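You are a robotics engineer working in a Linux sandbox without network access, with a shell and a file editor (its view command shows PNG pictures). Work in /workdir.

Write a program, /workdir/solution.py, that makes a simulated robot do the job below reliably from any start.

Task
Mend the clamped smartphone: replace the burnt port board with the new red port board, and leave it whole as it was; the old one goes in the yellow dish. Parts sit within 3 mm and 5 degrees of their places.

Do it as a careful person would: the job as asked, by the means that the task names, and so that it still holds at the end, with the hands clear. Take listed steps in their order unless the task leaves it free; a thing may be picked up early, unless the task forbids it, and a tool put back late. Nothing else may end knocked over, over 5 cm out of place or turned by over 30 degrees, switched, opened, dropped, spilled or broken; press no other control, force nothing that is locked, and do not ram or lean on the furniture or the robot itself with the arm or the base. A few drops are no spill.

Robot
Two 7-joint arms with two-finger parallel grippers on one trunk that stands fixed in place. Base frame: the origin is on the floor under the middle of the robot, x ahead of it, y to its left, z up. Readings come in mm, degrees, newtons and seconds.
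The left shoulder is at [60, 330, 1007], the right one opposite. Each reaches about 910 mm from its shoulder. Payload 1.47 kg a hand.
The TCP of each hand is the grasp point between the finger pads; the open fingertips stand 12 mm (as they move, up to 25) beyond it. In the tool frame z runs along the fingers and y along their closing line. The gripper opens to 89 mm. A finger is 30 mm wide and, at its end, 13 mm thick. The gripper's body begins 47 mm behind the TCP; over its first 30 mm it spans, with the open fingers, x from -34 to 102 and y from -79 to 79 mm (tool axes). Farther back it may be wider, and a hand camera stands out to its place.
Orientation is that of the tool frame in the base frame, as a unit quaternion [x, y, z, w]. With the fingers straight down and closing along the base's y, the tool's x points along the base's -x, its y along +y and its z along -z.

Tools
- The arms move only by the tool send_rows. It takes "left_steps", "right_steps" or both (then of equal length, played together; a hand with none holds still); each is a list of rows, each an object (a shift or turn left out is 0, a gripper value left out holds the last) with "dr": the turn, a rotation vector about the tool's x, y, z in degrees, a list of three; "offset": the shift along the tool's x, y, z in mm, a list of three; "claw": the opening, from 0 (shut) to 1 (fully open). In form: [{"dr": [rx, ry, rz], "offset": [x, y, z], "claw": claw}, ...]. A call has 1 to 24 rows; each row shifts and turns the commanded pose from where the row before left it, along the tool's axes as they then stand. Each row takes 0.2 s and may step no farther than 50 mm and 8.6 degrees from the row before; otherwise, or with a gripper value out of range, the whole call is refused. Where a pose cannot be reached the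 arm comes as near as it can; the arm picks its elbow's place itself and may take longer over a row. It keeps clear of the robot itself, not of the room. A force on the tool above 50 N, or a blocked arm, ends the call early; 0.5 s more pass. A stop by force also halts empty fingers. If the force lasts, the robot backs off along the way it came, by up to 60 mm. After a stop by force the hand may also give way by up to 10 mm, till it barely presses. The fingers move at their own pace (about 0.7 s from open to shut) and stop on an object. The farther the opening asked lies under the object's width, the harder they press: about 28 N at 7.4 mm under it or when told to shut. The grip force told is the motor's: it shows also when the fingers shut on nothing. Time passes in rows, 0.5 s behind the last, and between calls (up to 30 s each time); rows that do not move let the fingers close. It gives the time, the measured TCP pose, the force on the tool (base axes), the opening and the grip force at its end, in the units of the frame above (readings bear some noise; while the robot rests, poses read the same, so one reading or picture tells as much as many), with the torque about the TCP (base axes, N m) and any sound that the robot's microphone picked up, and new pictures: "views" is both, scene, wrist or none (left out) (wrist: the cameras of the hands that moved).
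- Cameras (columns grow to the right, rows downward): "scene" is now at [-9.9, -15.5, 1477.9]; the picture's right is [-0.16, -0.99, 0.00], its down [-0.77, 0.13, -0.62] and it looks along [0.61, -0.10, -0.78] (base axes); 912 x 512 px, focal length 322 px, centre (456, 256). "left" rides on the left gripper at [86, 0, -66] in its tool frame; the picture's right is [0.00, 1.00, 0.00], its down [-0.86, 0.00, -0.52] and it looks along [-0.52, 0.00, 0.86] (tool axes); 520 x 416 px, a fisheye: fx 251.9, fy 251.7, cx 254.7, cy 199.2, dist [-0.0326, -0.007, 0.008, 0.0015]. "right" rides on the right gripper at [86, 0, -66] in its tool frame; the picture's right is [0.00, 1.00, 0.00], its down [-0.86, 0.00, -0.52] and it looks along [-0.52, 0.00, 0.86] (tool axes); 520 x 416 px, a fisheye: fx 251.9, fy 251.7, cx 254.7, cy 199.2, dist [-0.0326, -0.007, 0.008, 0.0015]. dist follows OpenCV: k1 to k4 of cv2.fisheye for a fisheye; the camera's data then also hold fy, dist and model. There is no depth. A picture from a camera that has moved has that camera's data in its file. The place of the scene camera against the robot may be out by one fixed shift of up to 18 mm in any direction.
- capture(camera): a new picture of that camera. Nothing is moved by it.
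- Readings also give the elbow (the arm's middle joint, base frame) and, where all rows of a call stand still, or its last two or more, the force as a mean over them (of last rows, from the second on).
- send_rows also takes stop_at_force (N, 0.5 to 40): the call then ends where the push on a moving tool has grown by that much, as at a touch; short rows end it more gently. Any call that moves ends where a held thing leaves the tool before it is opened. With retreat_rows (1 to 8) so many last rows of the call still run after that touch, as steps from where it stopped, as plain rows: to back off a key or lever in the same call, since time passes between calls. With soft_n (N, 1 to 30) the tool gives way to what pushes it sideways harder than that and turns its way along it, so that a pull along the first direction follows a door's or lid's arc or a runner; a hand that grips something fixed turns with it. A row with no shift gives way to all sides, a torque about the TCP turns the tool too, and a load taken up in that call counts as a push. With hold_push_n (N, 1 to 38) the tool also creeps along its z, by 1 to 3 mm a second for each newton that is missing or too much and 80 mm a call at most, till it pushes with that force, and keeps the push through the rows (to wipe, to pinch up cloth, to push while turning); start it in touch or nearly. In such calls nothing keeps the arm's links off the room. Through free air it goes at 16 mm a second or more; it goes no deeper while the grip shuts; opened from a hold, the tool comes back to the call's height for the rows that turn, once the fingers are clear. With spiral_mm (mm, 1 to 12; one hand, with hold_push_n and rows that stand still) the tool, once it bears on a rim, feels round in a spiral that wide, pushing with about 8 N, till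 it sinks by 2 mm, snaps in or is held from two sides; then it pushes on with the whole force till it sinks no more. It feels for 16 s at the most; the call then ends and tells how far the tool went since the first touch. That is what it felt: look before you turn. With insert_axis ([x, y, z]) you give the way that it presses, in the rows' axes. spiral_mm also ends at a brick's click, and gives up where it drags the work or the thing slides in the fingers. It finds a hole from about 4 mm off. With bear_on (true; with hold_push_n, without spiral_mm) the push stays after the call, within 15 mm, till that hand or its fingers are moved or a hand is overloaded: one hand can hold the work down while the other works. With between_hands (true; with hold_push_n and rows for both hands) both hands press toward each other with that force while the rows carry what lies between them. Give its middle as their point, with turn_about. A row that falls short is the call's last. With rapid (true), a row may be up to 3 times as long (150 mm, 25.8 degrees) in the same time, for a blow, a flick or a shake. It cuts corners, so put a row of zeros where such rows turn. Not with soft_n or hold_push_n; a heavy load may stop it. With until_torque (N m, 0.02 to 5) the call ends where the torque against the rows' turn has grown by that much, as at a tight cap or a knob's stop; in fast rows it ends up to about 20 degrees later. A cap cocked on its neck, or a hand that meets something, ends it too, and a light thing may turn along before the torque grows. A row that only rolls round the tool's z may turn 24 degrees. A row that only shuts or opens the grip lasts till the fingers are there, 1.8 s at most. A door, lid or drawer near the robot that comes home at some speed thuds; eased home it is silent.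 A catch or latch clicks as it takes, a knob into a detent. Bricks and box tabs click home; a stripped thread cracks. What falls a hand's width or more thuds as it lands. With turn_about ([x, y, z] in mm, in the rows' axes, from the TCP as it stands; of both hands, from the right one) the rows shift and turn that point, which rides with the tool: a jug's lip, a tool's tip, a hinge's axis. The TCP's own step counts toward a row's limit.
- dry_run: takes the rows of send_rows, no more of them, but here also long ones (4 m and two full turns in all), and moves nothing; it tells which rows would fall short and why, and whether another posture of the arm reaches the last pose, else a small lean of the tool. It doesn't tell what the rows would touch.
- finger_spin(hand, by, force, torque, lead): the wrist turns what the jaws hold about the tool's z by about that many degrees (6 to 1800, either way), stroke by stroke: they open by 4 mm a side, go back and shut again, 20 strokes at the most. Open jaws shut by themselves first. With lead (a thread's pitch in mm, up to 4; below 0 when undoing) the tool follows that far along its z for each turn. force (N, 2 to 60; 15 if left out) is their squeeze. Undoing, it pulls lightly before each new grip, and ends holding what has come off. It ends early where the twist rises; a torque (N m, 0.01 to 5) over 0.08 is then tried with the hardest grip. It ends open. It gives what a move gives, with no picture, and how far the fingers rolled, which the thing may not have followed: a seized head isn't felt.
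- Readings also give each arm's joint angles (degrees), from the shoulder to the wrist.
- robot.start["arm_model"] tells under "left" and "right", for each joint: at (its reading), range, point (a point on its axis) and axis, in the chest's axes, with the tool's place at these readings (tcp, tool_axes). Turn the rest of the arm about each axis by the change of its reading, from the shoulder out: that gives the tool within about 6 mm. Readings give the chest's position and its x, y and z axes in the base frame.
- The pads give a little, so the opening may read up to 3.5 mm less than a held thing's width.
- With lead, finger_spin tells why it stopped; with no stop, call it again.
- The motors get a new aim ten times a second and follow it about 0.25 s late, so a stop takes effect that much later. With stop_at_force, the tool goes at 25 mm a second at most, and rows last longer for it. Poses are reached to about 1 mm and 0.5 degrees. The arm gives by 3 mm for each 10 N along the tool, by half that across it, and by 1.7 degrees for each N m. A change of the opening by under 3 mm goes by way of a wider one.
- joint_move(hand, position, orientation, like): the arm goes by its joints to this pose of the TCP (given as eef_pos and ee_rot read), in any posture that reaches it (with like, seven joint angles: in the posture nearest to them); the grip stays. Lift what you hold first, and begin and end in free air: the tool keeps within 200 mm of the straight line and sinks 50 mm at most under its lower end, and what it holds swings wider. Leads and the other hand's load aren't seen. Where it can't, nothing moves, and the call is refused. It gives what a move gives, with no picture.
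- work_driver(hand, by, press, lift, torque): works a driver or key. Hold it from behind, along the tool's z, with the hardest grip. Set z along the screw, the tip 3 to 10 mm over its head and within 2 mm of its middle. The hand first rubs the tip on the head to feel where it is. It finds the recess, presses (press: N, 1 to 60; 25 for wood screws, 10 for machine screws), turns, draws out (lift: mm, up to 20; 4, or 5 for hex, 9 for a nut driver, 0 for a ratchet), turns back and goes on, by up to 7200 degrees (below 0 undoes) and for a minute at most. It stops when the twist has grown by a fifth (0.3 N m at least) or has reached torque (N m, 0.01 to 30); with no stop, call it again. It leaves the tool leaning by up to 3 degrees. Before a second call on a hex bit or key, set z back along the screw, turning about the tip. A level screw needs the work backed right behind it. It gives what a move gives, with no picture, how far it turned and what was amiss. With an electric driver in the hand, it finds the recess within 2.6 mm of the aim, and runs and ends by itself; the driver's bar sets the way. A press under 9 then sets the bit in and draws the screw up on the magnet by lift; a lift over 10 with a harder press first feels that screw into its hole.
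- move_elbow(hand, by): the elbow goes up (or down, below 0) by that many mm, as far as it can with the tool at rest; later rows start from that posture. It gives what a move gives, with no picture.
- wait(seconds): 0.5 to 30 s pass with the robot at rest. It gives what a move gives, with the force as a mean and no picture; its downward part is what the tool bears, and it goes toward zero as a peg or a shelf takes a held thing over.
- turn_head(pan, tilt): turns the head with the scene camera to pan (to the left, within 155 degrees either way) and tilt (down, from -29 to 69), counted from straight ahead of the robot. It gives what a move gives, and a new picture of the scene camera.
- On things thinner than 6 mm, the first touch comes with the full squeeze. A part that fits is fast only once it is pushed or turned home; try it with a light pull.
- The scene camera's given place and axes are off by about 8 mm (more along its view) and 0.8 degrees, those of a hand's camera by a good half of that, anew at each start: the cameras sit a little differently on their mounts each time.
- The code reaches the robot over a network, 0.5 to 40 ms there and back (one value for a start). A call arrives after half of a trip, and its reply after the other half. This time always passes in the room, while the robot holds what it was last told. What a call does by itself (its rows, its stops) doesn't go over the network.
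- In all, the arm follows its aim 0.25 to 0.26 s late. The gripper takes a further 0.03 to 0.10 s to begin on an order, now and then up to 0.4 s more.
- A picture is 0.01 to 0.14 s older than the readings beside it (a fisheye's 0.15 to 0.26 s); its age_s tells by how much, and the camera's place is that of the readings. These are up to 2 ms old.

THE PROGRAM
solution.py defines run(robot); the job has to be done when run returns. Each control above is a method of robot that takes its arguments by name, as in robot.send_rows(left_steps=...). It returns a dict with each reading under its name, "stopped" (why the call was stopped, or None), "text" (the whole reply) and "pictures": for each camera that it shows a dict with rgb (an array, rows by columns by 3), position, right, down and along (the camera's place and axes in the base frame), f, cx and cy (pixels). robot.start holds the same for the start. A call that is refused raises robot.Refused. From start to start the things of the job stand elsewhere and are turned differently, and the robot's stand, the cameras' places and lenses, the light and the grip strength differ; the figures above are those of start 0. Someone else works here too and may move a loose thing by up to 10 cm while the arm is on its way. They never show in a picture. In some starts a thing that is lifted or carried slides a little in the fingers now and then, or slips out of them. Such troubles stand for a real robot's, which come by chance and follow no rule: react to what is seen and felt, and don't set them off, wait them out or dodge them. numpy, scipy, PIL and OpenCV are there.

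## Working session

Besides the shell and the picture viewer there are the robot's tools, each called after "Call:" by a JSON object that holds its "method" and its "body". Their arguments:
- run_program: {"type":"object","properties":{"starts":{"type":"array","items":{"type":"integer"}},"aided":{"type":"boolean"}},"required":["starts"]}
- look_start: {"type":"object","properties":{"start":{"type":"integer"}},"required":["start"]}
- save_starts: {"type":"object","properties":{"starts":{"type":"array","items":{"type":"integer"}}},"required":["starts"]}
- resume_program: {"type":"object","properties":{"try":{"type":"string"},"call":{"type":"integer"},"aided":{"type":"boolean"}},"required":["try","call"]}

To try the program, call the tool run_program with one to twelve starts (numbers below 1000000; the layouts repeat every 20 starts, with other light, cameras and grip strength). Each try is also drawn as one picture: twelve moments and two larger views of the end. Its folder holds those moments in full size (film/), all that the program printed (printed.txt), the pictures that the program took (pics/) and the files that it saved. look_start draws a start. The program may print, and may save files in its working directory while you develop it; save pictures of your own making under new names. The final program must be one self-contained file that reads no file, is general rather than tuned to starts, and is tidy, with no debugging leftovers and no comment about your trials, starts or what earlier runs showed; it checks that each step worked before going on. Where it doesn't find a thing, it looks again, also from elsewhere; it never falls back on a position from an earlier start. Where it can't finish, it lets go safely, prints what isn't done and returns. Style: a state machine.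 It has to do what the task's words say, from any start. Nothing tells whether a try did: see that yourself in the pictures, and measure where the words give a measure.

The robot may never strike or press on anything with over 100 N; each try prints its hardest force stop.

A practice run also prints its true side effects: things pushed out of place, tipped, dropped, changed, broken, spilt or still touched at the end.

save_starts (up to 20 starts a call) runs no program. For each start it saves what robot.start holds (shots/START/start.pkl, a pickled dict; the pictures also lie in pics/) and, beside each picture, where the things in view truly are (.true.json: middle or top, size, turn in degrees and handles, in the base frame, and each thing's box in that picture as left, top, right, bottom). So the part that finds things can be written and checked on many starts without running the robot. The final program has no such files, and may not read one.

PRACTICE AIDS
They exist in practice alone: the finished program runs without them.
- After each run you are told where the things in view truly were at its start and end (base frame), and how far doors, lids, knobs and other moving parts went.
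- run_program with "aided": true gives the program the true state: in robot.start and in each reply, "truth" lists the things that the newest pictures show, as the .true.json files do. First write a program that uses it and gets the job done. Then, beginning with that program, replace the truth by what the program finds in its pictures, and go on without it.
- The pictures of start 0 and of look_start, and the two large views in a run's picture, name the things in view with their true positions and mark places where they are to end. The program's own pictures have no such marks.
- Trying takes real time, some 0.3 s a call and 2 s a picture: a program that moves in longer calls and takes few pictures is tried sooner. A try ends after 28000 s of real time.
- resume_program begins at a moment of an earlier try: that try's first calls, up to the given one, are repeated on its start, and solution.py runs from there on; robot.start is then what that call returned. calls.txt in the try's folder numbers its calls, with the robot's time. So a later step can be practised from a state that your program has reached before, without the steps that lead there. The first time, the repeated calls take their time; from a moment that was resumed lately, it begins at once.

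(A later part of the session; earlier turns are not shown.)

```bash
cd /workdir; cat src/50_hand.py; cat dev/trace.py dev/mk.sh dev/env.py
```

```text
# ---------------------------------------------------------------- moving

FULL_OPENING = 89.0
FINGERS_DOWN = Pose([0, 0, 0], turned([180.0, 0, 0]))
SHOULDER = np.array([60.0, 330.0, 1007.0])
WRIST_BEHIND, WRIST_INWARD, WRIST_REACH = 247.0, 76.0, 622.0
EASY_POSTURE, EASY_HEADING = [60, 20, -35, 100, 15, 75, -115], 225.0


def pointing_down(point, heading):
    """The tool at the point with its fingers down and its x along the heading."""
    return Pose.flat(*point, heading) @ FINGERS_DOWN


def within_reach(pose):
    """The pose, leaned outward about the fingertips as far as the left arm needs to get there."""
    outward = (pose.p - SHOULDER) * [1, 1, 0]
    outward /= np.linalg.norm(outward)
    tips = pose.apply([0, 0, 25.0])
    for angle in range(0, 56):
        lean = turned(angle * np.cross(outward, UP))
        leaned = Pose(tips + lean @ (pose.p - tips), lean @ pose.R)
        wrist = leaned.apply([0, 0, -WRIST_BEHIND]) - WRIST_INWARD * lean @ outward
        if np.linalg.norm(wrist - SHOULDER) <= WRIST_REACH:
            break
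    return leaned


def between(start, end, pace):
    """Poses along the straight way to end, at most pace mm and 8 degrees apart."""
    turn = start.change_to(end)[3:]
    count = int(np.ceil(max(np.linalg.norm(end.p - start.p) / pace, np.linalg.norm(turn) / 8.0, 1.0)))
    return [Pose(start.p + (end.p - start.p) * k / count, start.R @ turned(turn * k / count))
            for k in range(1, count + 1)]


class Hand:
    """One arm with its gripper and camera.  `aim` is the commanded pose, `pose` the measured one."""

    def __init__(self, robot, side):
        self.robot, self.side = robot, side
        self.mount = np.zeros(6)
        self.heard = []
        self.read(robot.start)
        self.aim, self.free_moves = self.pose, 1

    def read(self, reply):
        def value(name):
            return reply[f"{self.side}_{name}"]

        self.reply = reply
        self.pose = Pose(value("eef_pos"), Rotation.from_quat(value("ee_rot")).as_matrix())
        self.force, self.joints = np.array(value("ft_force")), value("joint angles")
        self.opening, self.squeeze = value("grip_width"), value("grasp_force")
        for line in reply["text"].splitlines():
            if line.startswith("heard"):
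                self.heard += [word for word in line.replace(",", " ").split() if word in ("pop", "snap")]

    def send(self, rows, **options):
        self.read(self.robot.send_rows(**{f"{self.side}_steps": rows}, **options))

    @property
    def tips(self):
        return self.pose.apply([0, 0, tip_reach(self.opening)])

    def move(self, *poses, opening=None, pace=40.0, **options):
        """Go through the poses.  False if the arm was stopped on the way."""
        rows, aims = [], [self.aim]
        for pose in poses:
            for station in between(aims[-1], pose, pace):
                change = np.round(aims[-1].change_to(station), 1)
                rows.append({"offset": change[:3].tolist(), "dr": change[3:].tolist()})
                aims.append(aims[-1].nudged(change))
        if opening is not None:
            rows[0]["claw"] = min(opening / FULL_OPENING, 1.0)
        for first in range(0, len(rows), 24):
            self.send(rows[first:first + 24], **options)
            if self.reply["stopped"]:
                nearest = min(aims, key=lambda aim: np.linalg.norm(aim.change_to(self.pose)))
                slight = np.linalg.norm(nearest.change_to(self.pose)[3:]) < 1.0
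                self.aim, self.free_moves = Pose(self.pose.p, nearest.R if slight else self.pose.R), 0
                return False
        self.aim = aims[-1]
        if np.linalg.norm(self.force) < 2.5:
            self.follow(np.linalg.norm(aims[-1].p - aims[0].p) > 2.0)
        return True

    def follow(self, moved):
        """No reading tells the commanded pose: keep it close to the measured ones."""
        miss = self.aim.change_to(self.pose)
        if np.linalg.norm(miss[:3]) > 6.0 or np.linalg.norm(miss[3:]) > 2.0:
            self.aim, self.free_moves = self.pose, 1
        elif moved:
            self.free_moves += 1
            self.aim = self.aim.nudged(max(1.0 / self.free_moves, 0.15) * miss)

    def is_at(self, pose):
        return np.linalg.norm(self.pose.p - pose.p) < 6.0

    def shift(self, by, **options):
        return self.move(self.aim.shifted(by), **options)

    def feel(self, by, force=2.0, pace=1.0):
        """Shift slowly until the hand meets something.  False if it met nothing."""
        return not self.shift(by, pace=pace, stop_at_force=force)

    def settle(self, pose, sideways, height):
        """Correct the aim until the arm rests within these tolerances of the pose, or bears on something."""
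        for _ in range(12):
            miss = pose.p - self.pose.p
            if (np.hypot(*miss[:2]) <= sideways and abs(miss[2]) <= height) or self.force[2] > 2.5:
                return
            self.shift(0.7 * miss)

    def set_opening(self, opening):
        self.send([{"claw": min(opening / FULL_OPENING, 1.0)}])

    def way_to(self, pose, height):
        """Poses that lead up to the height, across and down to the pose, turning the way the wrist allows."""
        start, end = self.aim.at_height(max(self.aim.p[2], height)), pose.at_height(max(pose.p[2], height))
        roll = start.change_to(end)[5]
        limits = self.reply.get(f"{self.side} joints allow a turn about the tool's z of", [180, -180])
        if not min(limits) <= roll <= max(limits):
            roll -= 360 * np.sign(roll)
        halfway = Pose((start.p + end.p) / 2, start.R @ turned(roll / 2 * UP))
        way = [start, *([halfway] if abs(roll) > 150 else []), end, pose]
        return [b for a, b in zip([self.aim, *way], way) if np.linalg.norm(a.change_to(b)) > 0.2] or [pose]

    def unfold(self, pose):
        """Go to a pose in free air by the joints, into a posture from which the whole bench is in reach."""
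        self.read(self.robot.joint_move(hand=self.side, position=pose.p.tolist(), like=EASY_POSTURE,
                                        orientation=Rotation.from_matrix(pose.R).as_quat().tolist()))
        self.aim, self.free_moves = self.pose, 1

    def look(self):
        """A picture of the hand's camera, taken at rest."""
        self.send([{}, {}], views="wrist")
        return View(self.reply["pictures"][self.side], self.opening, self.mount)




# ---- development tracing (not part of the final file)
import sys as _sys, time as _time
np.set_printoptions(precision=2,suppress=True,linewidth=200)
_M=[None]
def _fp(p):
    if p is None: return 'None'
    m=_M[0]
    if m.phone is not None: p=m.phone.inverse()@p
    return f'({p.p[0]:.1f},{p.p[1]:.1f},{p.p[2]:.1f};{p.yaw:.1f}'+(f' t{p.tilt:.1f})' if p.tilt>0.05 else ')')
def _say(*a): print(f'[{_M[0].hand.reply["time_s"]:.0f}]',*a,flush=True)
def _wrap(cls,name,after):
    f=getattr(cls,name)
    def g(self,*a,**k):
        r=f(self,*a,**k); after(self,r,*a,**k); return r
    setattr(cls,name,g)
_wrap(Mender,'__init__',lambda s,r,*a:_M.__setitem__(0,s))
for _n in ('survey','find','grip','park','discard','insert','press'):
    _wrap(Mender,_n,lambda s,r,n=_n:_say(n.upper(),s.part.name,'->',r.name,_fp(s.part.pose),s.hand.heard or '',('q %s'%np.round(s.hand.joints[:2])) if n in('find','survey') else ''))
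_fit=fit; _NPIC=[0]
_NAMES={id(v):k for k,v in globals().items() if isinstance(v,Shape)}
def fit(views,shape,pose,free=FLAT,reaches=(3.0,2.0,1.2,0.8)):
    r=_fit(views,shape,pose,free,reaches); who=_sys._getframe(1).f_code.co_name
    if who in('inspect','grip','measure_hold','sight_dish','sight'): _say('   fit',who,_NAMES[id(shape)],len(views),len(free),_fp(r.pose),f's{r.support:.2f} v{r.in_view:.2f}','pic',_NPIC[0])
    return r
_cal=calibrate
def calibrate(*a):
    r=_cal(*a); print('calibrate',r[0],r[1].p,round(r[1].yaw,2),round(r[2],2)); return r
_wrap(Mender,'candidates',lambda s,r,*a:_say('   candidates',[_fp(p) for p in r]))
_wrap(Mender,'search_phone',lambda s,r:_say('phone',r.p,r.yaw))
_wrap(Hand,'unfold',lambda s,r,*a:_say('   unfold',s.joints))
def _felt(s,r,by,force=2.0,pace=1.0):
    m=_M[0]; t=m.phone.inverse().apply(s.tips)
    _say('   feel',_sys._getframe(2).f_code.co_name,force,r,'tips',t,'part',_fp(s.pose@m.hold) if m.hold is not None else '','w',s.opening,s.heard or '')
_wrap(Hand,'feel',_felt)
def _gripped(s,r,op):
    m=_M[0]
    if _sys._getframe(2).f_code.co_name=='grip': _say('   close',op,'w',s.opening,'gf',s.squeeze,'tip',round(s.tips[2]-m.part.pose.p[2],2),'fz',s.force[2],s.heard or '')
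_wrap(Hand,'set_opening',_gripped)
_calls=[0]
def _read(s,r,reply):
    if _M[0] is None: return
    st=reply['stopped'] or ''
    if st and 'force on the tool changed' not in st: _say('   STOP',st[:110],'f',s.force,'w',s.opening)
    for l in reply['text'].splitlines():
        if l.startswith('heard') and not set(l.replace(',',' ').split()[1:])<={'pop','snap'}: _say('   ',l)
    if reply.get('pictures'): _NPIC[0]+=1
    for t in reply.get('truth',[]):
        if 'centre' in t and any(k in t['name'] for k in ('shell','aerial','pouch','speaker','port board','dish','rest')):
            o=_T.get(t['name']); n=(np.array(t['centre']),t.get('yaw',0),t.get('tilt',0))
            if o is None or np.linalg.norm(o[0]-n[0])>2.5 or abs(o[1]-n[1])>2 or abs(o[2]-n[2])>2:
                _T[t['name']]=n; m=_M[0]
                if o is not None and m.phone is not None: _say('      TRUE',t['name'],m.phone.inverse().apply(n[0]).round(),round(wrap(n[1]-m.phone.yaw)),n[2])
_T={}
_wrap(Hand,'read',_read)
#!/bin/bash
cd /workdir; cat src/[1-6]*.py "$@" > solution.py; python3 -m py_compile solution.py
import glob,pickle,json,sys,os
_src=''.join(open(f).read() for f in sorted(glob.glob('/workdir/src/[1-4]*.py')))
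exec(compile(_src,'src','exec'))
U=np.array([.70711,.70711,0]); V=np.array([.70711,-.70711,0])
np.set_printoptions(precision=2,suppress=True,linewidth=200)
def save(name,ims,cols=None):
    cols=cols or len(ims); h=max(i.shape[0] for i in ims); w=max(i.shape[1] for i in ims)
    W=np.zeros((h*((len(ims)+cols-1)//cols),w*cols,3),np.uint8)
    for k,i in enumerate(ims): W[(k//cols)*h:(k//cols)*h+i.shape[0],(k%cols)*w:(k%cols)*w+i.shape[1]]=np.clip(i,0,255)
    cv2.imwrite('/workdir/pics/'+name+'.png',W[...,::-1])
def overlay(view,shape,pose,size=460,pad=12,text=None):
    e=find_edges(view,shape,pose,0.8)
    px=view.project(pose.apply(shape.points)); lo=px.min(0)-pad; hi=px.max(0)+pad
    s=size/max(hi-lo); M=np.array([[s,0,-lo[0]*s],[0,s,-lo[1]*s]])
    im=cv2.warpAffine(view.data['rgb'],M,tuple(int(v) for v in (hi-lo)*s),flags=cv2.INTER_CUBIC)
    for q in px: cv2.circle(im,tuple(int(v*16) for v in (q-lo)*s),16,(0,120,255),-1,cv2.LINE_AA,4)
    m=e.misses(pose)
    for q,k in zip(e.pixels,m): cv2.circle(im,tuple(int(v*16) for v in (q-lo)*s),20,(0,255,0) if abs(k)<.7 else (255,0,255),-1,cv2.LINE_AA,4)
    if text: cv2.putText(im,text,(3,14),0,0.45,(255,255,0),1)
    return im
def fp(p): 
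    r=np.degrees(Rotation.from_matrix(p.levelled().R.T@p.R).as_rotvec())
    return f'{p.p} yaw {p.yaw:.2f}'+(f' tilt {r[:2]}' if p.tilt>0.01 else '')
```

```bash
cd /workdir; cat src/60_job.py
```

```text
# ---------------------------------------------------------------- the job

BENCH_GUESS = 780.0
RIGHT_HAND_ASIDE = np.array([300.0, -380.0, 1100.0])
PHONE_TOP = SHELL_HEIGHT + 8.1
CARRY_HEIGHT, LOOK_HEIGHT, SEARCH_HEIGHT = PHONE_TOP + 7.0, PHONE_TOP + 20.0, 210.0
DISH_FLOOR = 4.0
MOST_TRIES = 14


@dataclass(eq=False)
class Part:
    """A part of the phone and the way to hold it.

    `home` is its place along and over the clamp.  The hand holds it `width` wide at `hold_x`, with
    the tool's x turned by `heading` and the fingertips `tip_height` over its foot.
    """
    name: str
    shape: Shape
    home: tuple
    size: tuple
    width: float
    tip_height: float
    heading: float = -90.0
    hold_x: float = 0.0
    squeeze: float = 10.0
    entry: float = 5.0
    pose: Pose = None
    seat: Pose = None

    def grip(self, pose):
        """The tool's pose that holds the part lying at this pose."""
        return pose @ pointing_down([self.hold_x, 0, self.tip_height + tip_reach(self.width)], self.heading)


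class State(Enum):
    SURVEY = auto()
    FIND = auto()
    GRIP = auto()
    PARK = auto()
    DISCARD = auto()
    INSERT = auto()
    PRESS = auto()
    NEXT = auto()
    RETIRE = auto()
    END = auto()


class Stuck(Exception):
    """The job cannot go on."""


class Lost(Exception):
    """The held part has left the fingers."""


class Mender:
    """The state machine.  Each step brings one part to one goal: FIND sees where the part is,
    GRIP takes it, PARK, DISCARD or INSERT puts it down, and FIND checks the outcome."""

    def __init__(self, robot):
        self.robot, self.hand = robot, Hand(robot, "left")
        covers = [
            Part("back shell", SHELL, (0.0, SHELL_HEIGHT), (60, 126, 8.1), 60.0, 1.6, entry=10.0),
            Part("aerial frame", AERIAL, (41.1, DECK_HEIGHT), (53, 35, 6.1), 53.0, 1.4),
            Part("battery", BATTERY, (-7.0, DECK_HEIGHT), (46, 72, 5.0), 46.0, 2.0),
            Part("speaker", SPEAKER, (-48.3, DECK_HEIGHT), (53, 21, 4.8), 53.0, 1.2)]
        self.old, self.new = (
            Part(name, shape, (-49.0, DECK_HEIGHT), (46, 17, 3.5), 16.5, 1.0, heading=0.0, hold_x=-5.0, squeeze=3.0)
            for name, shape in (("burnt port board", OLD_BOARD), ("red port board", NEW_BOARD)))
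        self.parts = [*covers, self.old, self.new]
        self.steps = [*((part, State.PARK) for part in covers), (self.old, State.DISCARD),
                      *((part, State.INSERT) for part in [self.new, *covers[::-1]])]
        self.phone = self.dish = self.free_bench = None
        self.hold = None
        self.blocked = []
        self.tries = 0

    def run(self):
        handlers = {State.SURVEY: self.survey, State.FIND: self.find, State.GRIP: self.grip,
                    State.PARK: self.park, State.DISCARD: self.discard, State.INSERT: self.insert,
                    State.PRESS: self.press, State.NEXT: self.next_step, State.RETIRE: self.retire}
        state = State.SURVEY
        while state is not State.END:
            try:
                state = handlers[state]()
            except Lost:
                print(f"The {self.part.name} left the fingers.")
                self.let_go()
                state = State.FIND
            except (Stuck, self.robot.Refused) as trouble:
                print(f"Giving up: {trouble}")
                state = State.END if state is State.RETIRE else State.RETIRE
        for part, goal in self.steps:
            print(f"Not done: {goal.name.lower()} the {part.name}.")
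        if not self.steps:
            print("The phone is mended and the burnt board lies in the dish.")

    @property
    def part(self):
        return self.steps[0][0]

    @property
    def goal(self):
        return self.steps[0][1]

    @property
    def bench(self):
        return self.phone.p[2]

    # ------------------------------------------------------------ states

    def survey(self):
        """Find the phone, feel its height, calibrate the hand's camera on it and map the free bench."""
        right = Hand(self.robot, "right")
        right.move(Pose(RIGHT_HAND_ASIDE, right.aim.R))
        self.phone = self.search_phone()
        views, poses = self.view_phone()

        self.travel(self.phone @ pointing_down([0, -15, PHONE_TOP + 15 + tip_reach(0)], -90), opening=0.0)
        self.hand.set_opening(0.0)
        if not self.hand.feel(-35 * UP, pace=1.5):
            raise Stuck("the phone is not where it was seen")
        height = self.hand.tips[2] - PHONE_TOP
        self.hand.mount, self.phone, support = calibrate(views, poses, height)
        if support < 0.6:
            raise Stuck("the pictures of the phone do not agree")
        for part in self.parts[:-1]:
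            part.pose = self.phone @ Pose([0, *part.home])
        self.free_bench = self.map_bench()
        return State.FIND

    def find(self):
        """See where the part is, and choose what is left to do with it."""
        part = self.part
        self.tries += 1
        if self.tries > MOST_TRIES:
            raise Stuck(f"too many tries with the {part.name}")
        if self.goal is State.DISCARD:
            self.dish = self.search_dish()
        part.pose = self.locate(part)
        if self.goal is State.PARK and self.is_parked(part):
            return State.NEXT
        if self.goal is State.DISCARD and self.is_in_dish(part):
            return State.NEXT
        if self.goal is State.INSERT and self.is_near(part.pose, part.seat, 1.5, 2.5):
            return State.PRESS
        return State.GRIP

    def grip(self):
        """Take the part and lift it."""
        part, hand = self.part, self.hand
        in_pocket = part in (self.old, self.new) and self.is_on_phone(part.pose)
        opening = part.width + (3.5 if in_pocket else 7.0)
        wanted = part.grip(part.pose)
        target = within_reach(wanted)
        down = wanted.R[:, 2]
        self.travel(target.shifted(-(part.size[2] + 6.0) * down), opening=opening)
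        if not hand.is_at(target.shifted(-(part.size[2] + 6.0) * down)):
            return State.FIND

        seen = fit([hand.look()], part.shape, part.pose)
        if seen.support < 0.6:
            return State.FIND
        part.pose = seen.pose
        if part.seat is None:
            part.seat = seen.pose
            self.new.seat = self.old.seat
        target = within_reach(part.grip(part.pose))
        if not (self.lower_onto_ribs(target) if in_pocket else self.lower_beside(target)):
            return State.FIND

        hand.set_opening(part.width - (1.5 if in_pocket else part.squeeze))
        self.hold = hand.pose.inverse() @ part.pose
        self.carry(hand.aim.shifted(-part.entry * down), pace=2.0)
        return State.PARK if self.goal is State.INSERT and not self.is_held_well() else self.goal

    def lower_beside(self, target):
        """Bring the open fingers down on both sides of the part."""
        hand = self.hand
        hand.move(target.shifted(3.0 * UP), pace=1.5, stop_at_force=2.5)
        if hand.reply["stopped"] or hand.feel(target.p - hand.aim.p, force=2.5):
            return (hand.pose.p - target.p)[2] < 1.0
        hand.settle(target, 1.0, 0.25)
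        return (hand.pose.p - target.p)[2] < 1.0

    def lower_onto_ribs(self, target):
        """Rest the fingertips on the pocket's ribs: from there the pads just catch the board."""
        hand = self.hand
        above = target.shifted(4.5 * UP - 0.3 * self.phone.R[:, 1])
        for _ in range(5):
            hand.move(above, pace=3.0)
            hand.feel(-8 * UP, force=1.5)
            if hand.tips[2] < self.part.pose.p[2] + 1.8:
                hand.shift(-1.0 * UP)
                return True
        return False

    def park(self):
        """Lay the part on a free spot of the bench."""
        part, hand = self.part, self.hand
        for _ in range(4):
            spot = self.free_spot(part)
            self.carry_over(spot.shifted(14 * UP))
            hand.feel(-20 * UP, pace=2.0)
            self.check_hold()
            if (hand.pose @ self.hold).p[2] < self.bench + 2.5:
                break
            self.blocked.append(spot)
        self.let_go()
        return State.FIND

    def discard(self):
        """Lay the burnt board on the floor of the dish."""
        hand = self.hand
        for _ in range(3):
            outward = Pose.flat(*self.dish.p, np.degrees(np.arctan2(*(self.dish.p - SHOULDER)[1::-1])))
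            low = within_reach(self.part.grip(outward.shifted(DISH_FLOOR * UP)))
            self.carry(*hand.way_to(low.shifted(CARRY_HEIGHT * UP), low.p[2] + CARRY_HEIGHT))
            dish = self.sight_dish(hand.look(), self.dish.p, 130.0)
            if dish is None or self.is_near(dish, self.dish, 6.0, 360.0):
                break
            self.dish = dish
        if dish is None:
            return State.PARK
        hand.feel(-(CARRY_HEIGHT + 5) * UP, force=1.5, pace=2.0)
        self.let_go()
        self.part.pose = self.part.pose.levelled().at_height(self.bench + DISH_FLOOR)
        return State.FIND

    def insert(self):
        """Touch the part down on its seat, again and again round the measured place, until it goes in."""
        part, hand = self.part, self.hand
        self.carry_over(part.seat.shifted((part.entry + 5.0) * UP))
        for radius in (0.0, 0.0, 0.5, 0.5, 1.0):
            self.measure_hold()
            if not self.is_held_well():
                return State.PARK
            for turn in range(0, 360, 90):
                target = part.seat.shifted(radius * turned(turn * UP)[:, 0]) @ self.hold.inverse()
                self.carry(target.shifted(part.entry * UP), pace=3.0)
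                hand.heard.clear()
                hand.feel(-(part.entry + 4.0) * UP)
                self.check_hold()
                sunk = hand.pose.p[2] - target.p[2] < 0.7
                if self.is_fast() or (sunk and (part is self.new or radius > 0)):
                    self.let_go()
                    return State.FIND
            self.carry(target.shifted((part.entry + 5.0) * UP), pace=3.0)
        return State.PARK

    def press(self):
        """Push the part home with the shut fingertips, and feel that it lies as deep as it should."""
        part, hand = self.part, self.hand
        for force, along in ((3.0, 0.0), (7.0, 0.0), (7.0, 0.2), (7.0, -0.2), (12.0, 0.0)):
            place = np.multiply(part.size[:2], np.argmax(part.size[:2]) == np.arange(2)) * along
            above = part.seat @ pointing_down([*place, part.size[2] + 5.0 + tip_reach(0)], part.heading)
            if hand.opening > 5.0:
                self.travel(above.shifted(5 * UP), opening=0.0)
                hand.set_opening(0.0)
            hand.move(above, pace=5.0)
            hand.feel(-12 * UP, force=force)
            proud = hand.tips[2] - part.seat.p[2] - part.size[2]
            hand.shift(6 * UP, pace=3.0)
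            if self.is_fast() and proud < 0.8:
                return State.NEXT
        self.travel(part.grip(part.pose).shifted(20 * UP), opening=part.width + 7.0)
        return State.GRIP

    def next_step(self):
        del self.steps[0]
        self.tries = 0
        self.hand.heard.clear()
        return State.FIND if self.steps else State.RETIRE

    def retire(self):
        """Put down whatever is still held, and take the hand clear."""
        if self.hold is not None:
            self.hand.feel(-80 * UP, pace=3.0)
            self.let_go()
        if self.phone is not None:
            self.hand.move(self.hand.aim.at_height(self.bench + SEARCH_HEIGHT))
            self.travel(self.phone @ pointing_down([0, 0, SEARCH_HEIGHT], -90), opening=FULL_OPENING)
        return State.END

    # ------------------------------------------------------------ moving and holding

    def travel(self, pose, opening=None):
        """Take the empty hand to the pose, over everything on the bench."""
        hand = self.hand
        height = self.bench + CARRY_HEIGHT + tip_reach(0)
        if np.linalg.norm(hand.aim.change_to(pose)[[0, 1, 5]]) < 6.0:
            height = -np.inf
        elif hand.aim.p[2] < height - 1.0:
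            hand.move(hand.aim.at_height(height), pace=25.0)
        hand.move(*hand.way_to(pose, height), opening=opening, pace=30.0)
        if not hand.is_at(pose):
            rest = self.phone @ pointing_down([0, 0, SEARCH_HEIGHT], -90)
            hand.move(*hand.way_to(rest, rest.p[2]))
            hand.unfold(rest)
            hand.move(*hand.way_to(pose, self.bench + CARRY_HEIGHT + tip_reach(0)), opening=opening, pace=30.0)

    def check_hold(self):
        if self.hand.squeeze < 1.2 or abs(self.hand.opening - self.part.width) > 1.2 + 0.05 * self.part.width:
            raise Lost

    def carry(self, *poses, pace=20.0):
        self.hand.move(*poses, pace=pace)
        self.check_hold()

    def carry_over(self, pose):
        """Bring the held part to the pose, just over everything on the bench."""
        tool = pose @ self.hold.inverse()
        self.carry(*self.hand.way_to(tool, tool.p[2] + self.bench + CARRY_HEIGHT - pose.p[2]))

    def let_go(self):
        """Open the fingers a little, note where the part should be, and draw back."""
        hand, part = self.hand, self.part
        part.pose, self.hold = hand.pose @ self.hold, None
        hand.set_opening(max(part.width, hand.opening) + 6.0)
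        hand.shift(12 * UP, pace=6.0)

    def measure_hold(self):
        """See how the part sits in the fingers now."""
        view = self.hand.look()
        self.check_hold()
        seen = fit([view], self.part.shape, view.tool @ self.hold)
        if seen.support > 0.6:
            self.hold = view.tool.inverse() @ seen.pose

    def is_held_well(self):
        """Whether the hand can take the part into its seat the way it holds it."""
        miss = self.part.grip(self.hold).change_to(Pose([0, 0, 0]))
        return -0.7 < miss[2] < 0.5 and np.linalg.norm(miss[3:5]) < 4.0

    def is_fast(self):
        return self.hand.heard[-1:] == ["snap"]

    # ------------------------------------------------------------ judging places

    @staticmethod
    def is_near(pose, other, distance, angle):
        return np.hypot(*(pose.p - other.p)[:2]) < distance and abs(wrap(pose.yaw - other.yaw)) < angle

    def is_on_phone(self, pose):
        return pose.p[2] > self.bench + DECK_HEIGHT - 3.0 and CLAMP.patches[0].distance(
            *self.phone.inverse().apply(pose.p)[:2]) < 0

    def is_parked(self, part):
        return part.pose.p[2] < self.bench + 2.0 and part.pose.tilt < 3.0

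    def is_in_dish(self, part):
        place = self.dish.inverse().apply(part.pose.p)
        return DISH.patches[0].distance(*place[:2]) < -10.0 and place[2] < DISH_FLOOR + 6.0

    def free_spot(self, part):
        """The nearest place beside the clamp with room for the part and the fingers."""
        free, points = self.free_bench
        free = free.copy()
        others = [(other.pose, other.size) for other in self.parts if other is not part and other.pose is not None]
        for pose, size in others + [(spot, (50, 50)) for spot in self.blocked]:
            local = pose.inverse().apply(points)
            free &= np.any(np.abs(local[..., :2]) > np.divide(size[:2], 2) + 3.0, axis=-1)
        fingers = np.abs(turned(part.heading * UP)[:2, 1])
        room = np.add(part.size[:2], 12.0) + 44.0 * fingers + (70.0 * fingers if part.size[1] > 100 else 0)
        grain = np.linalg.norm(points[0, 1] - points[0, 0])
        kernel = np.ones(tuple((room[::-1] / grain).astype(int) | 1), np.uint8)
        fits = cv2.erode(free.astype(np.uint8), kernel, borderValue=0) > 0
        if not fits.any():
            raise Stuck(f"there is no room to lay down the {part.name}")
        wish = self.phone.apply([-210.0, 40.0, 0] if part.size[1] > 100 else [-100.0, part.home[0] * 1.3, 0])
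        places = points[fits]
        return Pose(places[np.linalg.norm(places - wish, axis=1).argmin()], self.phone.R)

    # ------------------------------------------------------------ looking

    def look_down(self, point, height, heading, slant=(0.0, 0.0)):
        """A picture taken from that high over the point; slant turns the line of sight about it."""
        axes = Pose.flat(*point, heading) @ Pose([0, 0, 0], turned([*slant, 0.0]))
        camera = axes @ Pose([0, 0, height], FINGERS_DOWN.R @ turned(90 * UP))
        self.travel(within_reach(camera @ CAMERA_ON_TOOL.inverse()), opening=FULL_OPENING)
        return self.hand.look()

    def look_beside(self, pose, heading, back, height=LOOK_HEIGHT):
        """A picture with the open fingers pointing down, back mm behind the place and that high over the bench."""
        point = [*pose.p[:2], self.bench + height + tip_reach(FULL_OPENING)]
        tool = pointing_down(point, pose.yaw + heading) @ Pose([-back, 0, 0])
        self.travel(within_reach(tool), opening=FULL_OPENING)
        return self.hand.look()

    def search_phone(self):
        """The phone's rough pose: likely places in the scene pictures, checked with the hand's camera."""
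        pictures = self.robot.start["pictures"]
        for pan in (0, -30, 30, None):
            scene = View(pictures["scene"])
            for _, guess in spot(scene, CLOSED_PHONE, np.array([560.0, 50.0, BENCH_GUESS]), 330.0, 5.0, count=3):
                self.phone = guess
                over = within_reach(pointing_down(guess.p + (SEARCH_HEIGHT + 30) * UP, EASY_HEADING))
                self.hand.move(*self.hand.way_to(over, over.p[2]))
                self.hand.unfold(over)
                view = self.look_down(guess.p, 320.0, EASY_HEADING)
                poses = [pose for _, pose in spot(view, CLOSED_PHONE, guess.p, 90.0, 4.0, count=2)]
                poses += [pose @ Pose.flat(0, 0, 0, 180) for pose in poses]
                best = max((fit([view], CLOSED_PHONE, pose, LIFTED, (10, 7, 4, 3, 2)) for pose in poses),
                           key=lambda seen: seen.support)
                if best.support > 0.6:
                    return best.pose
            if pan is not None:
                self.hand.move(self.hand.aim.at_height(1100.0), pointing_down([350.0, 380.0, 1100.0], EASY_HEADING))
                pictures = self.robot.turn_head(pan=pan, tilt=52)["pictures"]
        self.phone = None
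        raise Stuck("the phone was not found")

    def view_phone(self):
        """Close pictures of the closed phone from several sides, and its pose as each of them shows it."""
        top, heading = self.phone.p + PHONE_TOP * UP, self.phone.yaw - 90
        views = [self.look_down(top, 175.0, heading, slant) for slant in ((0, 0), (22, 0), (-22, 0))]
        views += [self.look_beside(self.phone, *stand, LOOK_HEIGHT + 15) for stand in ((0, 70), (-90, 70), (-90, 15))]
        poses = []
        for view in views:
            yaws = np.arange(-6, 7, 3) + self.phone.yaw
            pose = spot(view, CLOSED_PHONE, self.phone.p, 25.0, 3.0, yaws, count=1)[0][1]
            pose = fit([view], CLOSED_PHONE, pose, LIFTED, (8, 5, 3, 2)).pose
            poses.append(fit([view], CLOSED_PHONE, pose, FREE, (3, 2, 1)).pose)
        return views, poses

    def map_bench(self):
        """Where the bench is bare on the phone's left: a mask and its points, in rows along the phone."""
        view = self.look_down(self.phone.apply([-150.0, 0, 0]), 280.0, self.phone.yaw - 90)
        across, along = np.meshgrid(np.arange(-330.0, -48.0, 2.0), np.arange(-120.0, 170.0, 2.0))
        points = self.phone.apply(np.stack([across, along, 0 * across], -1))
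        picture = np.log(cv2.GaussianBlur(view.colours(points), (0, 0), 1.2).clip(0) + 10)
        picture -= np.median(picture, axis=(0, 1))
        tint = np.ptp(picture, axis=-1)
        edge = np.hypot(*np.gradient(picture.mean(-1)))
        return view.sees(points) & (tint < 0.2) & (edge < 0.06), points

    def overviews(self, near):
        """Pictures from above, first of the place near, then all round the phone."""
        places = self.phone.apply([[x, y, 0] for x in (-170.0, 0.0, 130.0, 230.0) for y in (-30.0, 120.0)])
        for place in [near, *sorted(places, key=lambda place: np.linalg.norm(place - near))]:
            place = np.array([*place[:2], self.bench])
            yield place, self.look_down(place, SEARCH_HEIGHT, self.phone.yaw - 45)

    def sight_dish(self, view, near, half):
        for score, pose in spot(view, DISH, np.array([*near[:2], self.bench]), half, 3.0, range(0, 180, 10), count=2):
            seen = fit([view], DISH, pose, FLAT, (6, 4, 2))
            if score > 0.55 and seen.support > 0.3:
                return seen.pose
        return None

    def search_dish(self):
        for place, view in self.overviews(self.phone.apply([200.0, 0, 0]) if self.dish is None else self.dish.p):
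            dish = self.sight_dish(view, place, 150.0)
            if dish is not None:
                return dish
        raise Stuck("the yellow dish was not found")

    def candidates(self, view, part, place, half):
        """Poses, the likeliest first, at which one picture may show the part, at any height it can lie at."""
        grain = 2.5 if part.shape.radius > 50 else 1.5
        fits = [fit([view], part.shape, pose, LIFTED, (4, 3, 2, 1))
                for height in (0.0, REST_HEIGHT, DECK_HEIGHT)
                for _, pose in spot(view, part.shape, np.array([*place[:2], self.bench + height]), half, grain)]
        fits = sorted((seen for seen in fits if seen.support > 0.5 and seen.in_view > 0.5),
                      key=lambda seen: -seen.support)
        poses = []
        for seen in fits:
            if not any(self.is_near(seen.pose, pose, 8.0, 20.0) for pose in poses):
                poses.append(seen.pose)
        return poses[:3]

    def inspect(self, part, guess):
        """The part's pose from two close pictures, or None if it does not lie near the guess."""
        views = [self.look_beside(guess, part.heading, 75.0)]
        seen = fit(views, part.shape, guess, LIFTED, (4, 3, 2, 1))
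        if seen.support < 0.75:
            poses = self.candidates(views[0], part, guess.p, 45.0)
            if not poses:
                return None
            seen = fit(views, part.shape, poses[0], LIFTED, (2, 1))
        views.append(self.look_beside(seen.pose, part.heading, 0.0))
        seen = fit(views, part.shape, seen.pose, LIFTED)
        seen = fit(views, part.shape, seen.pose, FREE, (2, 1.2, 0.8))
        if seen.support < 0.65:
            return None
        levels = self.bench + np.array([0.0, DISH_FLOOR, REST_HEIGHT, part.home[1]])
        level = levels[np.abs(levels - seen.pose.p[2]).argmin()]
        if seen.pose.tilt > 3.5:
            return seen.pose
        height = level if abs(level - seen.pose.p[2]) < 0.8 else seen.pose.p[2]
        return fit(views, part.shape, seen.pose.levelled().at_height(height), FLAT, (1.2, 0.8)).pose

    def locate(self, part):
        """The part's pose: where it was last seen, or else wherever a search finds it."""
        pose = None if part.pose is None else self.inspect(part, part.pose.levelled())
        if pose is not None:
            return pose
        for place, view in self.overviews(self.phone.apply([110.0, 0, 0]) if part.pose is None else part.pose.p):
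            for guess in self.candidates(view, part, place, 130.0):
                pose = self.inspect(part, guess)
                if pose is not None:
                    return pose
        raise Stuck(f"the {part.name} was not found")


def run(robot):
    Mender(robot).run()
```

View /workdir/start0/pics/000_scene.png

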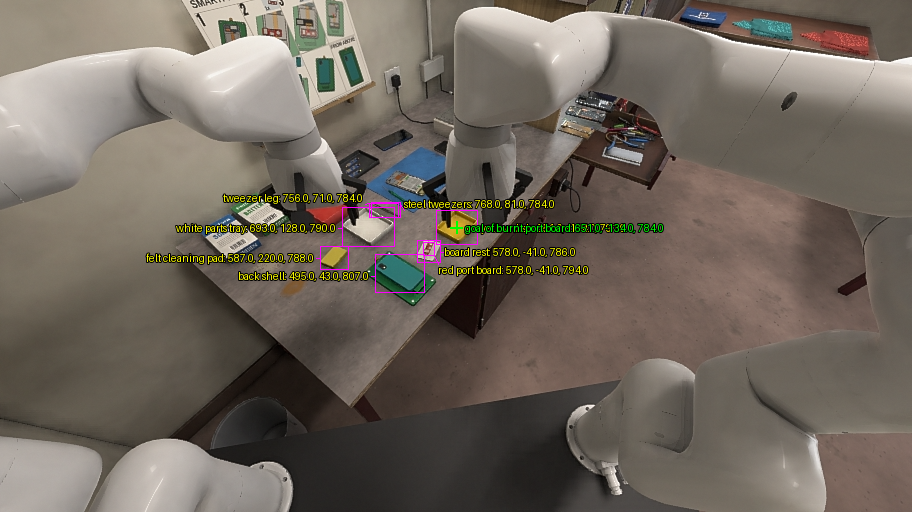

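```bash
cd /workdir; ls runs/022_start0 runs/022_start0/pics | head -40; tail -20 runs/022_start0/printed.txt | cut -c1-300; cat dev/x0.py; cat dev/x5.py; cat dev/mont.py; python3 -c "
import json
for t in json.load(open('shots/0/pics/000_scene.true.json')) if True else []: print(t)" 2>&1 | head -40
```

```text
runs/022_start0:
calls.txt
film
film.png
pics
printed.txt
solution.py

runs/022_start0/pics:
000_left.json
000_left.png
000_right.json
000_right.png
000_scene.json
000_scene.png
006_left.json
006_left.png
009_left.json
009_left.png
011_left.json
011_left.png
013_left.json
013_left.png
016_left.json
016_left.png
019_left.json
019_left.png
021_left.json
021_left.png
029_left.json
029_left.png
031_left.json
031_left.png
033_left.json
033_left.png
036_left.json
036_left.png
055_left.json
055_left.png
058_left.json
[521]    close 13.5 w 13.3 gf 0.0 tip 2.77 fz 2.8 ['pop']
The burnt port board left the fingers.
[528]    fit sight_dish DISH 1 3 (235.0,-14.4,0.0;179.9) s0.98 v1.00 pic 87
[532]    fit inspect OLD_BOARD 1 4 (-101.2,6.4,-0.3;1.9) s1.00 v1.00 pic 88
[534]    fit inspect OLD_BOARD 2 4 (-101.2,6.4,-0.6;2.0) s0.90 v1.00 pic 89
[534]    fit inspect OLD_BOARD 2 6 (-101.3,6.5,-0.6;2.0 t1.3) s0.90 v1.00 pic 89
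[534]    fit inspect OLD_BOARD 2 3 (-101.1,6.4,0.0;2.0) s0.90 v1.00 pic 89
[534] FIND burnt port board -> GRIP (-101.1,6.4,0.0;2.0) ['pop'] q [23.  3.]
[536]    fit grip OLD_BOARD 1 3 (-100.8,6.7,0.0;2.1) s0.98 v1.00 pic 90
[539]    feel lower_beside 2.5 False tips [-105.06    5.96    1.17] part  w 23.4 ['pop']
[540]       TRUE burnt port board [-101.    7.    2.] 3 0
[540]    close 13.5 w 13.8 gf 0.1 tip 2.77 fz 3.4 ['pop']
The burnt port board left the fingers.
Giving up: too many tries with the burnt port board
Not done: discard the burnt port board.
Not done: insert the red port board.
Not done: insert the speaker.
Not done: insert the battery.
Not done: insert the aerial frame.
Not done: insert the back shell.
U=np.array([.70711,.70711,0]); V=np.array([.70711,-.70711,0]); Z=UP
np.set_printoptions(precision=2,suppress=True,linewidth=200)
def down(p,yaw): return Pose.flat(*p,yaw)@FINGERS_DOWN
def st(H,tag,ref=None):
    h=H.heard; H.heard=[]
    e=(H.pose.p-ref)@np.array([V,U,Z]).T if ref is not None else H.pose.p
    print(f'{tag:8s}',e,'f',H.force@np.array([V,U,Z]).T,'w',H.opening,(H.stopped or '')[:12],h or '')
def tp(robot,name):
    d=robot.capture(camera='left'); return [(t['centre'],t['yaw'],t['tilt'],t['foot_top_z']) for t in d['truth'] if name in t['name'] and 'centre' in t]
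def tail(d): return ' | '.join(d['text'].split('\n')[19:])
def out(H,c,w,h,spot,name):
    H.move(down(c+Z*850,225),opening=w+7); H.settle(down(c+Z*(803.4+h+tip_reach(w)),225),.8,.3); H.set_opening(w-10); H.shift(Z*25,pace=8)
    H.move(down(spot+Z*855,225),down(spot+Z*812,225)); H.touch(20); H.set_opening(w+8); H.shift(Z*50)
def strip(robot):
    H=Hand(robot,'left'); R=Hand(robot,'right'); R.move(Pose([300,-350,1100],R.aim.R))
    c=np.array([495.4,42.9,0]); H.move(down(c+Z*900,225))
    out(H,c,60,1,c-V*190+U*70,'shell'); out(H,c+U*41.1,53,1,c-V*105+U*70,'aerial'); out(H,c-U*7,46,2,c-V*105,'pouch'); out(H,c-U*48.3,53,1,c-V*105-U*62,'speaker')
    return H
import time
def put_back(H,ref):
    for i in range(10):
        H.move(ref.shifted(Z*4.5)); H.heard=[]; H.touch(8,2,1.0); e=(H.pose.p-ref.p)@np.array([V,U,Z]).T
        if e[2]<.6: break
    print('back',i+1,H.heard,end=' ')
def run(robot):
    H=strip(robot); c=np.array([495.4,42.9,0])-U*49
    rng=np.random.default_rng(int(time.time()*1000))
    for k in range(12):
        op,dx,ask,pre,roll=20,rng.choice([-5,-12]),rng.choice([15,14]),rng.choice([0,1]),rng.choice([0,2.5])
        p=c+V*dx-U*0.3
        def T(h): return Pose.flat(*(p+Z*(803.4+h)),315)@Pose([0,0,0],turned([roll,0,0]))@Pose([0,0,tip_reach(op)])@FINGERS_DOWN
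        H.move(T(15),opening=op)
        for i in range(4):
            H.move(T(5.5)); H.touch(8,1.5,1.0); h=H.tip_height-803.4
            if h<1.7: break
        else: print('on top',h,tp(robot,'burnt')); break
        if pre: H.shift(-Z*pre)
        H.heard=[]; H.set_opening(ask); y=(H.pose.apply([0,0,25])-c)@U
        print('dx',dx,'ask',ask,'pre',pre,'roll',roll,f'y {y:.1f} h {h:.2f} -> {H.tip_height-803.4:.2f}','w',H.opening,'gf',H.reply['left_grasp_force'],H.heard,end=' ')
        ref=Pose(H.pose.p,H.aim.R); H.heard=[]; H.shift(Z*(6+pre),pace=1); H.move(H.aim); print('lift',H.opening,H.reply['left_grasp_force'],H.heard,end=' ')
        if H.reply['left_grasp_force']>2 and H.opening>15.6:
            print('HELD',end=' '); put_back(H,ref)
        H.set_opening(op+1); H.shift(Z*12); H.move(down(c-V*5+Z*(803.4+8+25),315),opening=0); H.set_opening(0); H.heard=[]; H.touch(10,3,1.0); print('press',f'{H.tip_height-803.4:.2f}',H.heard); h=H.tip_height-803.4; H.shift(Z*8)
        if not 3<h<3.9: print(tp(robot,'burnt')); break
import sys
from PIL import Image
# usage: mont.py out cols scale crop(l,t,r,b or -) files...
out,cols,sc,crop=sys.argv[1],int(sys.argv[2]),float(sys.argv[3]),sys.argv[4]
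ims=[Image.open(f).convert('RGB') for f in sys.argv[5:]]
if crop!='-': ims=[i.crop(tuple(map(int,crop.split(',')))) for i in ims]
ims=[i.resize((int(i.width*sc),int(i.height*sc)),Image.LANCZOS) for i in ims]
w=max(i.width for i in ims);h=max(i.height for i in ims)
W=Image.new('RGB',(w*cols,h*((len(ims)+cols-1)//cols)))
for k,i in enumerate(ims): W.paste(i,((k%cols)*w,(k//cols)*h))
W.save(out)
time_s
things
```

```bash
cd /workdir; ls runs/022_start0/pics/*left.png | sed -n '28,38p'; python3 -c "
import json
d=json.load(open('shots/0/pics/000_scene.true.json'))
for t in d['things']: print(t)"; ls pics | tail -60 | tr '\n' ' '
```

```text
runs/022_start0/pics/127_left.png
runs/022_start0/pics/130_left.png
runs/022_start0/pics/132_left.png
runs/022_start0/pics/135_left.png
runs/022_start0/pics/137_left.png
runs/022_start0/pics/139_left.png
runs/022_start0/pics/147_left.png
runs/022_start0/pics/155_left.png
runs/022_start0/pics/158_left.png
runs/022_start0/pics/160_left.png
runs/022_start0/pics/162_left.png
{'name': 'red port board', 'centre': [578.0, -41.0, 794.0], 'size': [46.0, 17.0, 4.0], 'yaw': -26.0, 'tilt': 0, 'foot_top_z': [792.0, 796.0], 'box': [423, 242, 434, 255]}
{'name': 'back shell', 'centre': [495.0, 43.0, 807.0], 'size': [60.0, 126.0, 9.0], 'yaw': -45.0, 'tilt': 0, 'foot_top_z': [803.0, 811.0], 'box': [375, 254, 424, 292]}
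{'name': 'yellow dish', 'top': [651.0, -134.0, 784.0], 'size': [90.0, 74.0], 'yaw': -45.0}
{'name': 'felt cleaning pad', 'centre': [587.0, 220.0, 788.0], 'corners': [[624.0, 220.0, 789.0], [572.0, 254.0, 787.0], [549.0, 219.0, 787.0], [601.0, 185.0, 787.0]], 'top_z': 796.0, 'box': [320, 246, 348, 269]}
{'name': 'board rest', 'centre': [578.0, -41.0, 786.0], 'size': [70.0, 50.0, 12.0], 'yaw': -26.0, 'tilt': 0, 'foot_top_z': [780.0, 792.0], 'box': [417, 240, 440, 262]}
{'name': 'white parts tray', 'centre': [693.0, 128.0, 790.0], 'size': [100.0, 120.0, 20.0], 'yaw': -45.0, 'tilt': 0, 'foot_top_z': [780.0, 800.0], 'box': [342, 207, 394, 246]}
{'name': 'yellow dish', 'centre': [651.0, -134.0, 791.0], 'size': [100.0, 85.0, 22.0], 'yaw': -45.0, 'tilt': 0, 'foot_top_z': [780.0, 802.0], 'box': [436, 210, 477, 244]}
{'name': 'steel tweezers', 'centre': [768.0, 81.0, 784.0], 'size': [124.0, 5.0, 9.0], 'yaw': 50.0, 'tilt': 0, 'foot_top_z': [780.0, 789.0], 'box': [371, 202, 400, 217]}
{'name': 'tweezer leg', 'centre': [756.0, 71.0, 784.0], 'moves': 'turns', 'axis': [0.0, 0.0, -1.0], 'pivot': [735.0, 43.0, 784.0], 'now': -0.0, 'shut_open': [0.0, 4.0], 'box': [369, 203, 398, 217]}
a.png b.png ov0.png ov1.png ov2.png ov3.png 
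```

```bash
cd /workdir; python3 dev/mont.py pics/a.png 2 1.6 - runs/022_start0/pics/127_left.png runs/022_start0/pics/130_left.png runs/022_start0/pics/135_left.png runs/022_start0/pics/147_left.png
```

```text
(no output)
```

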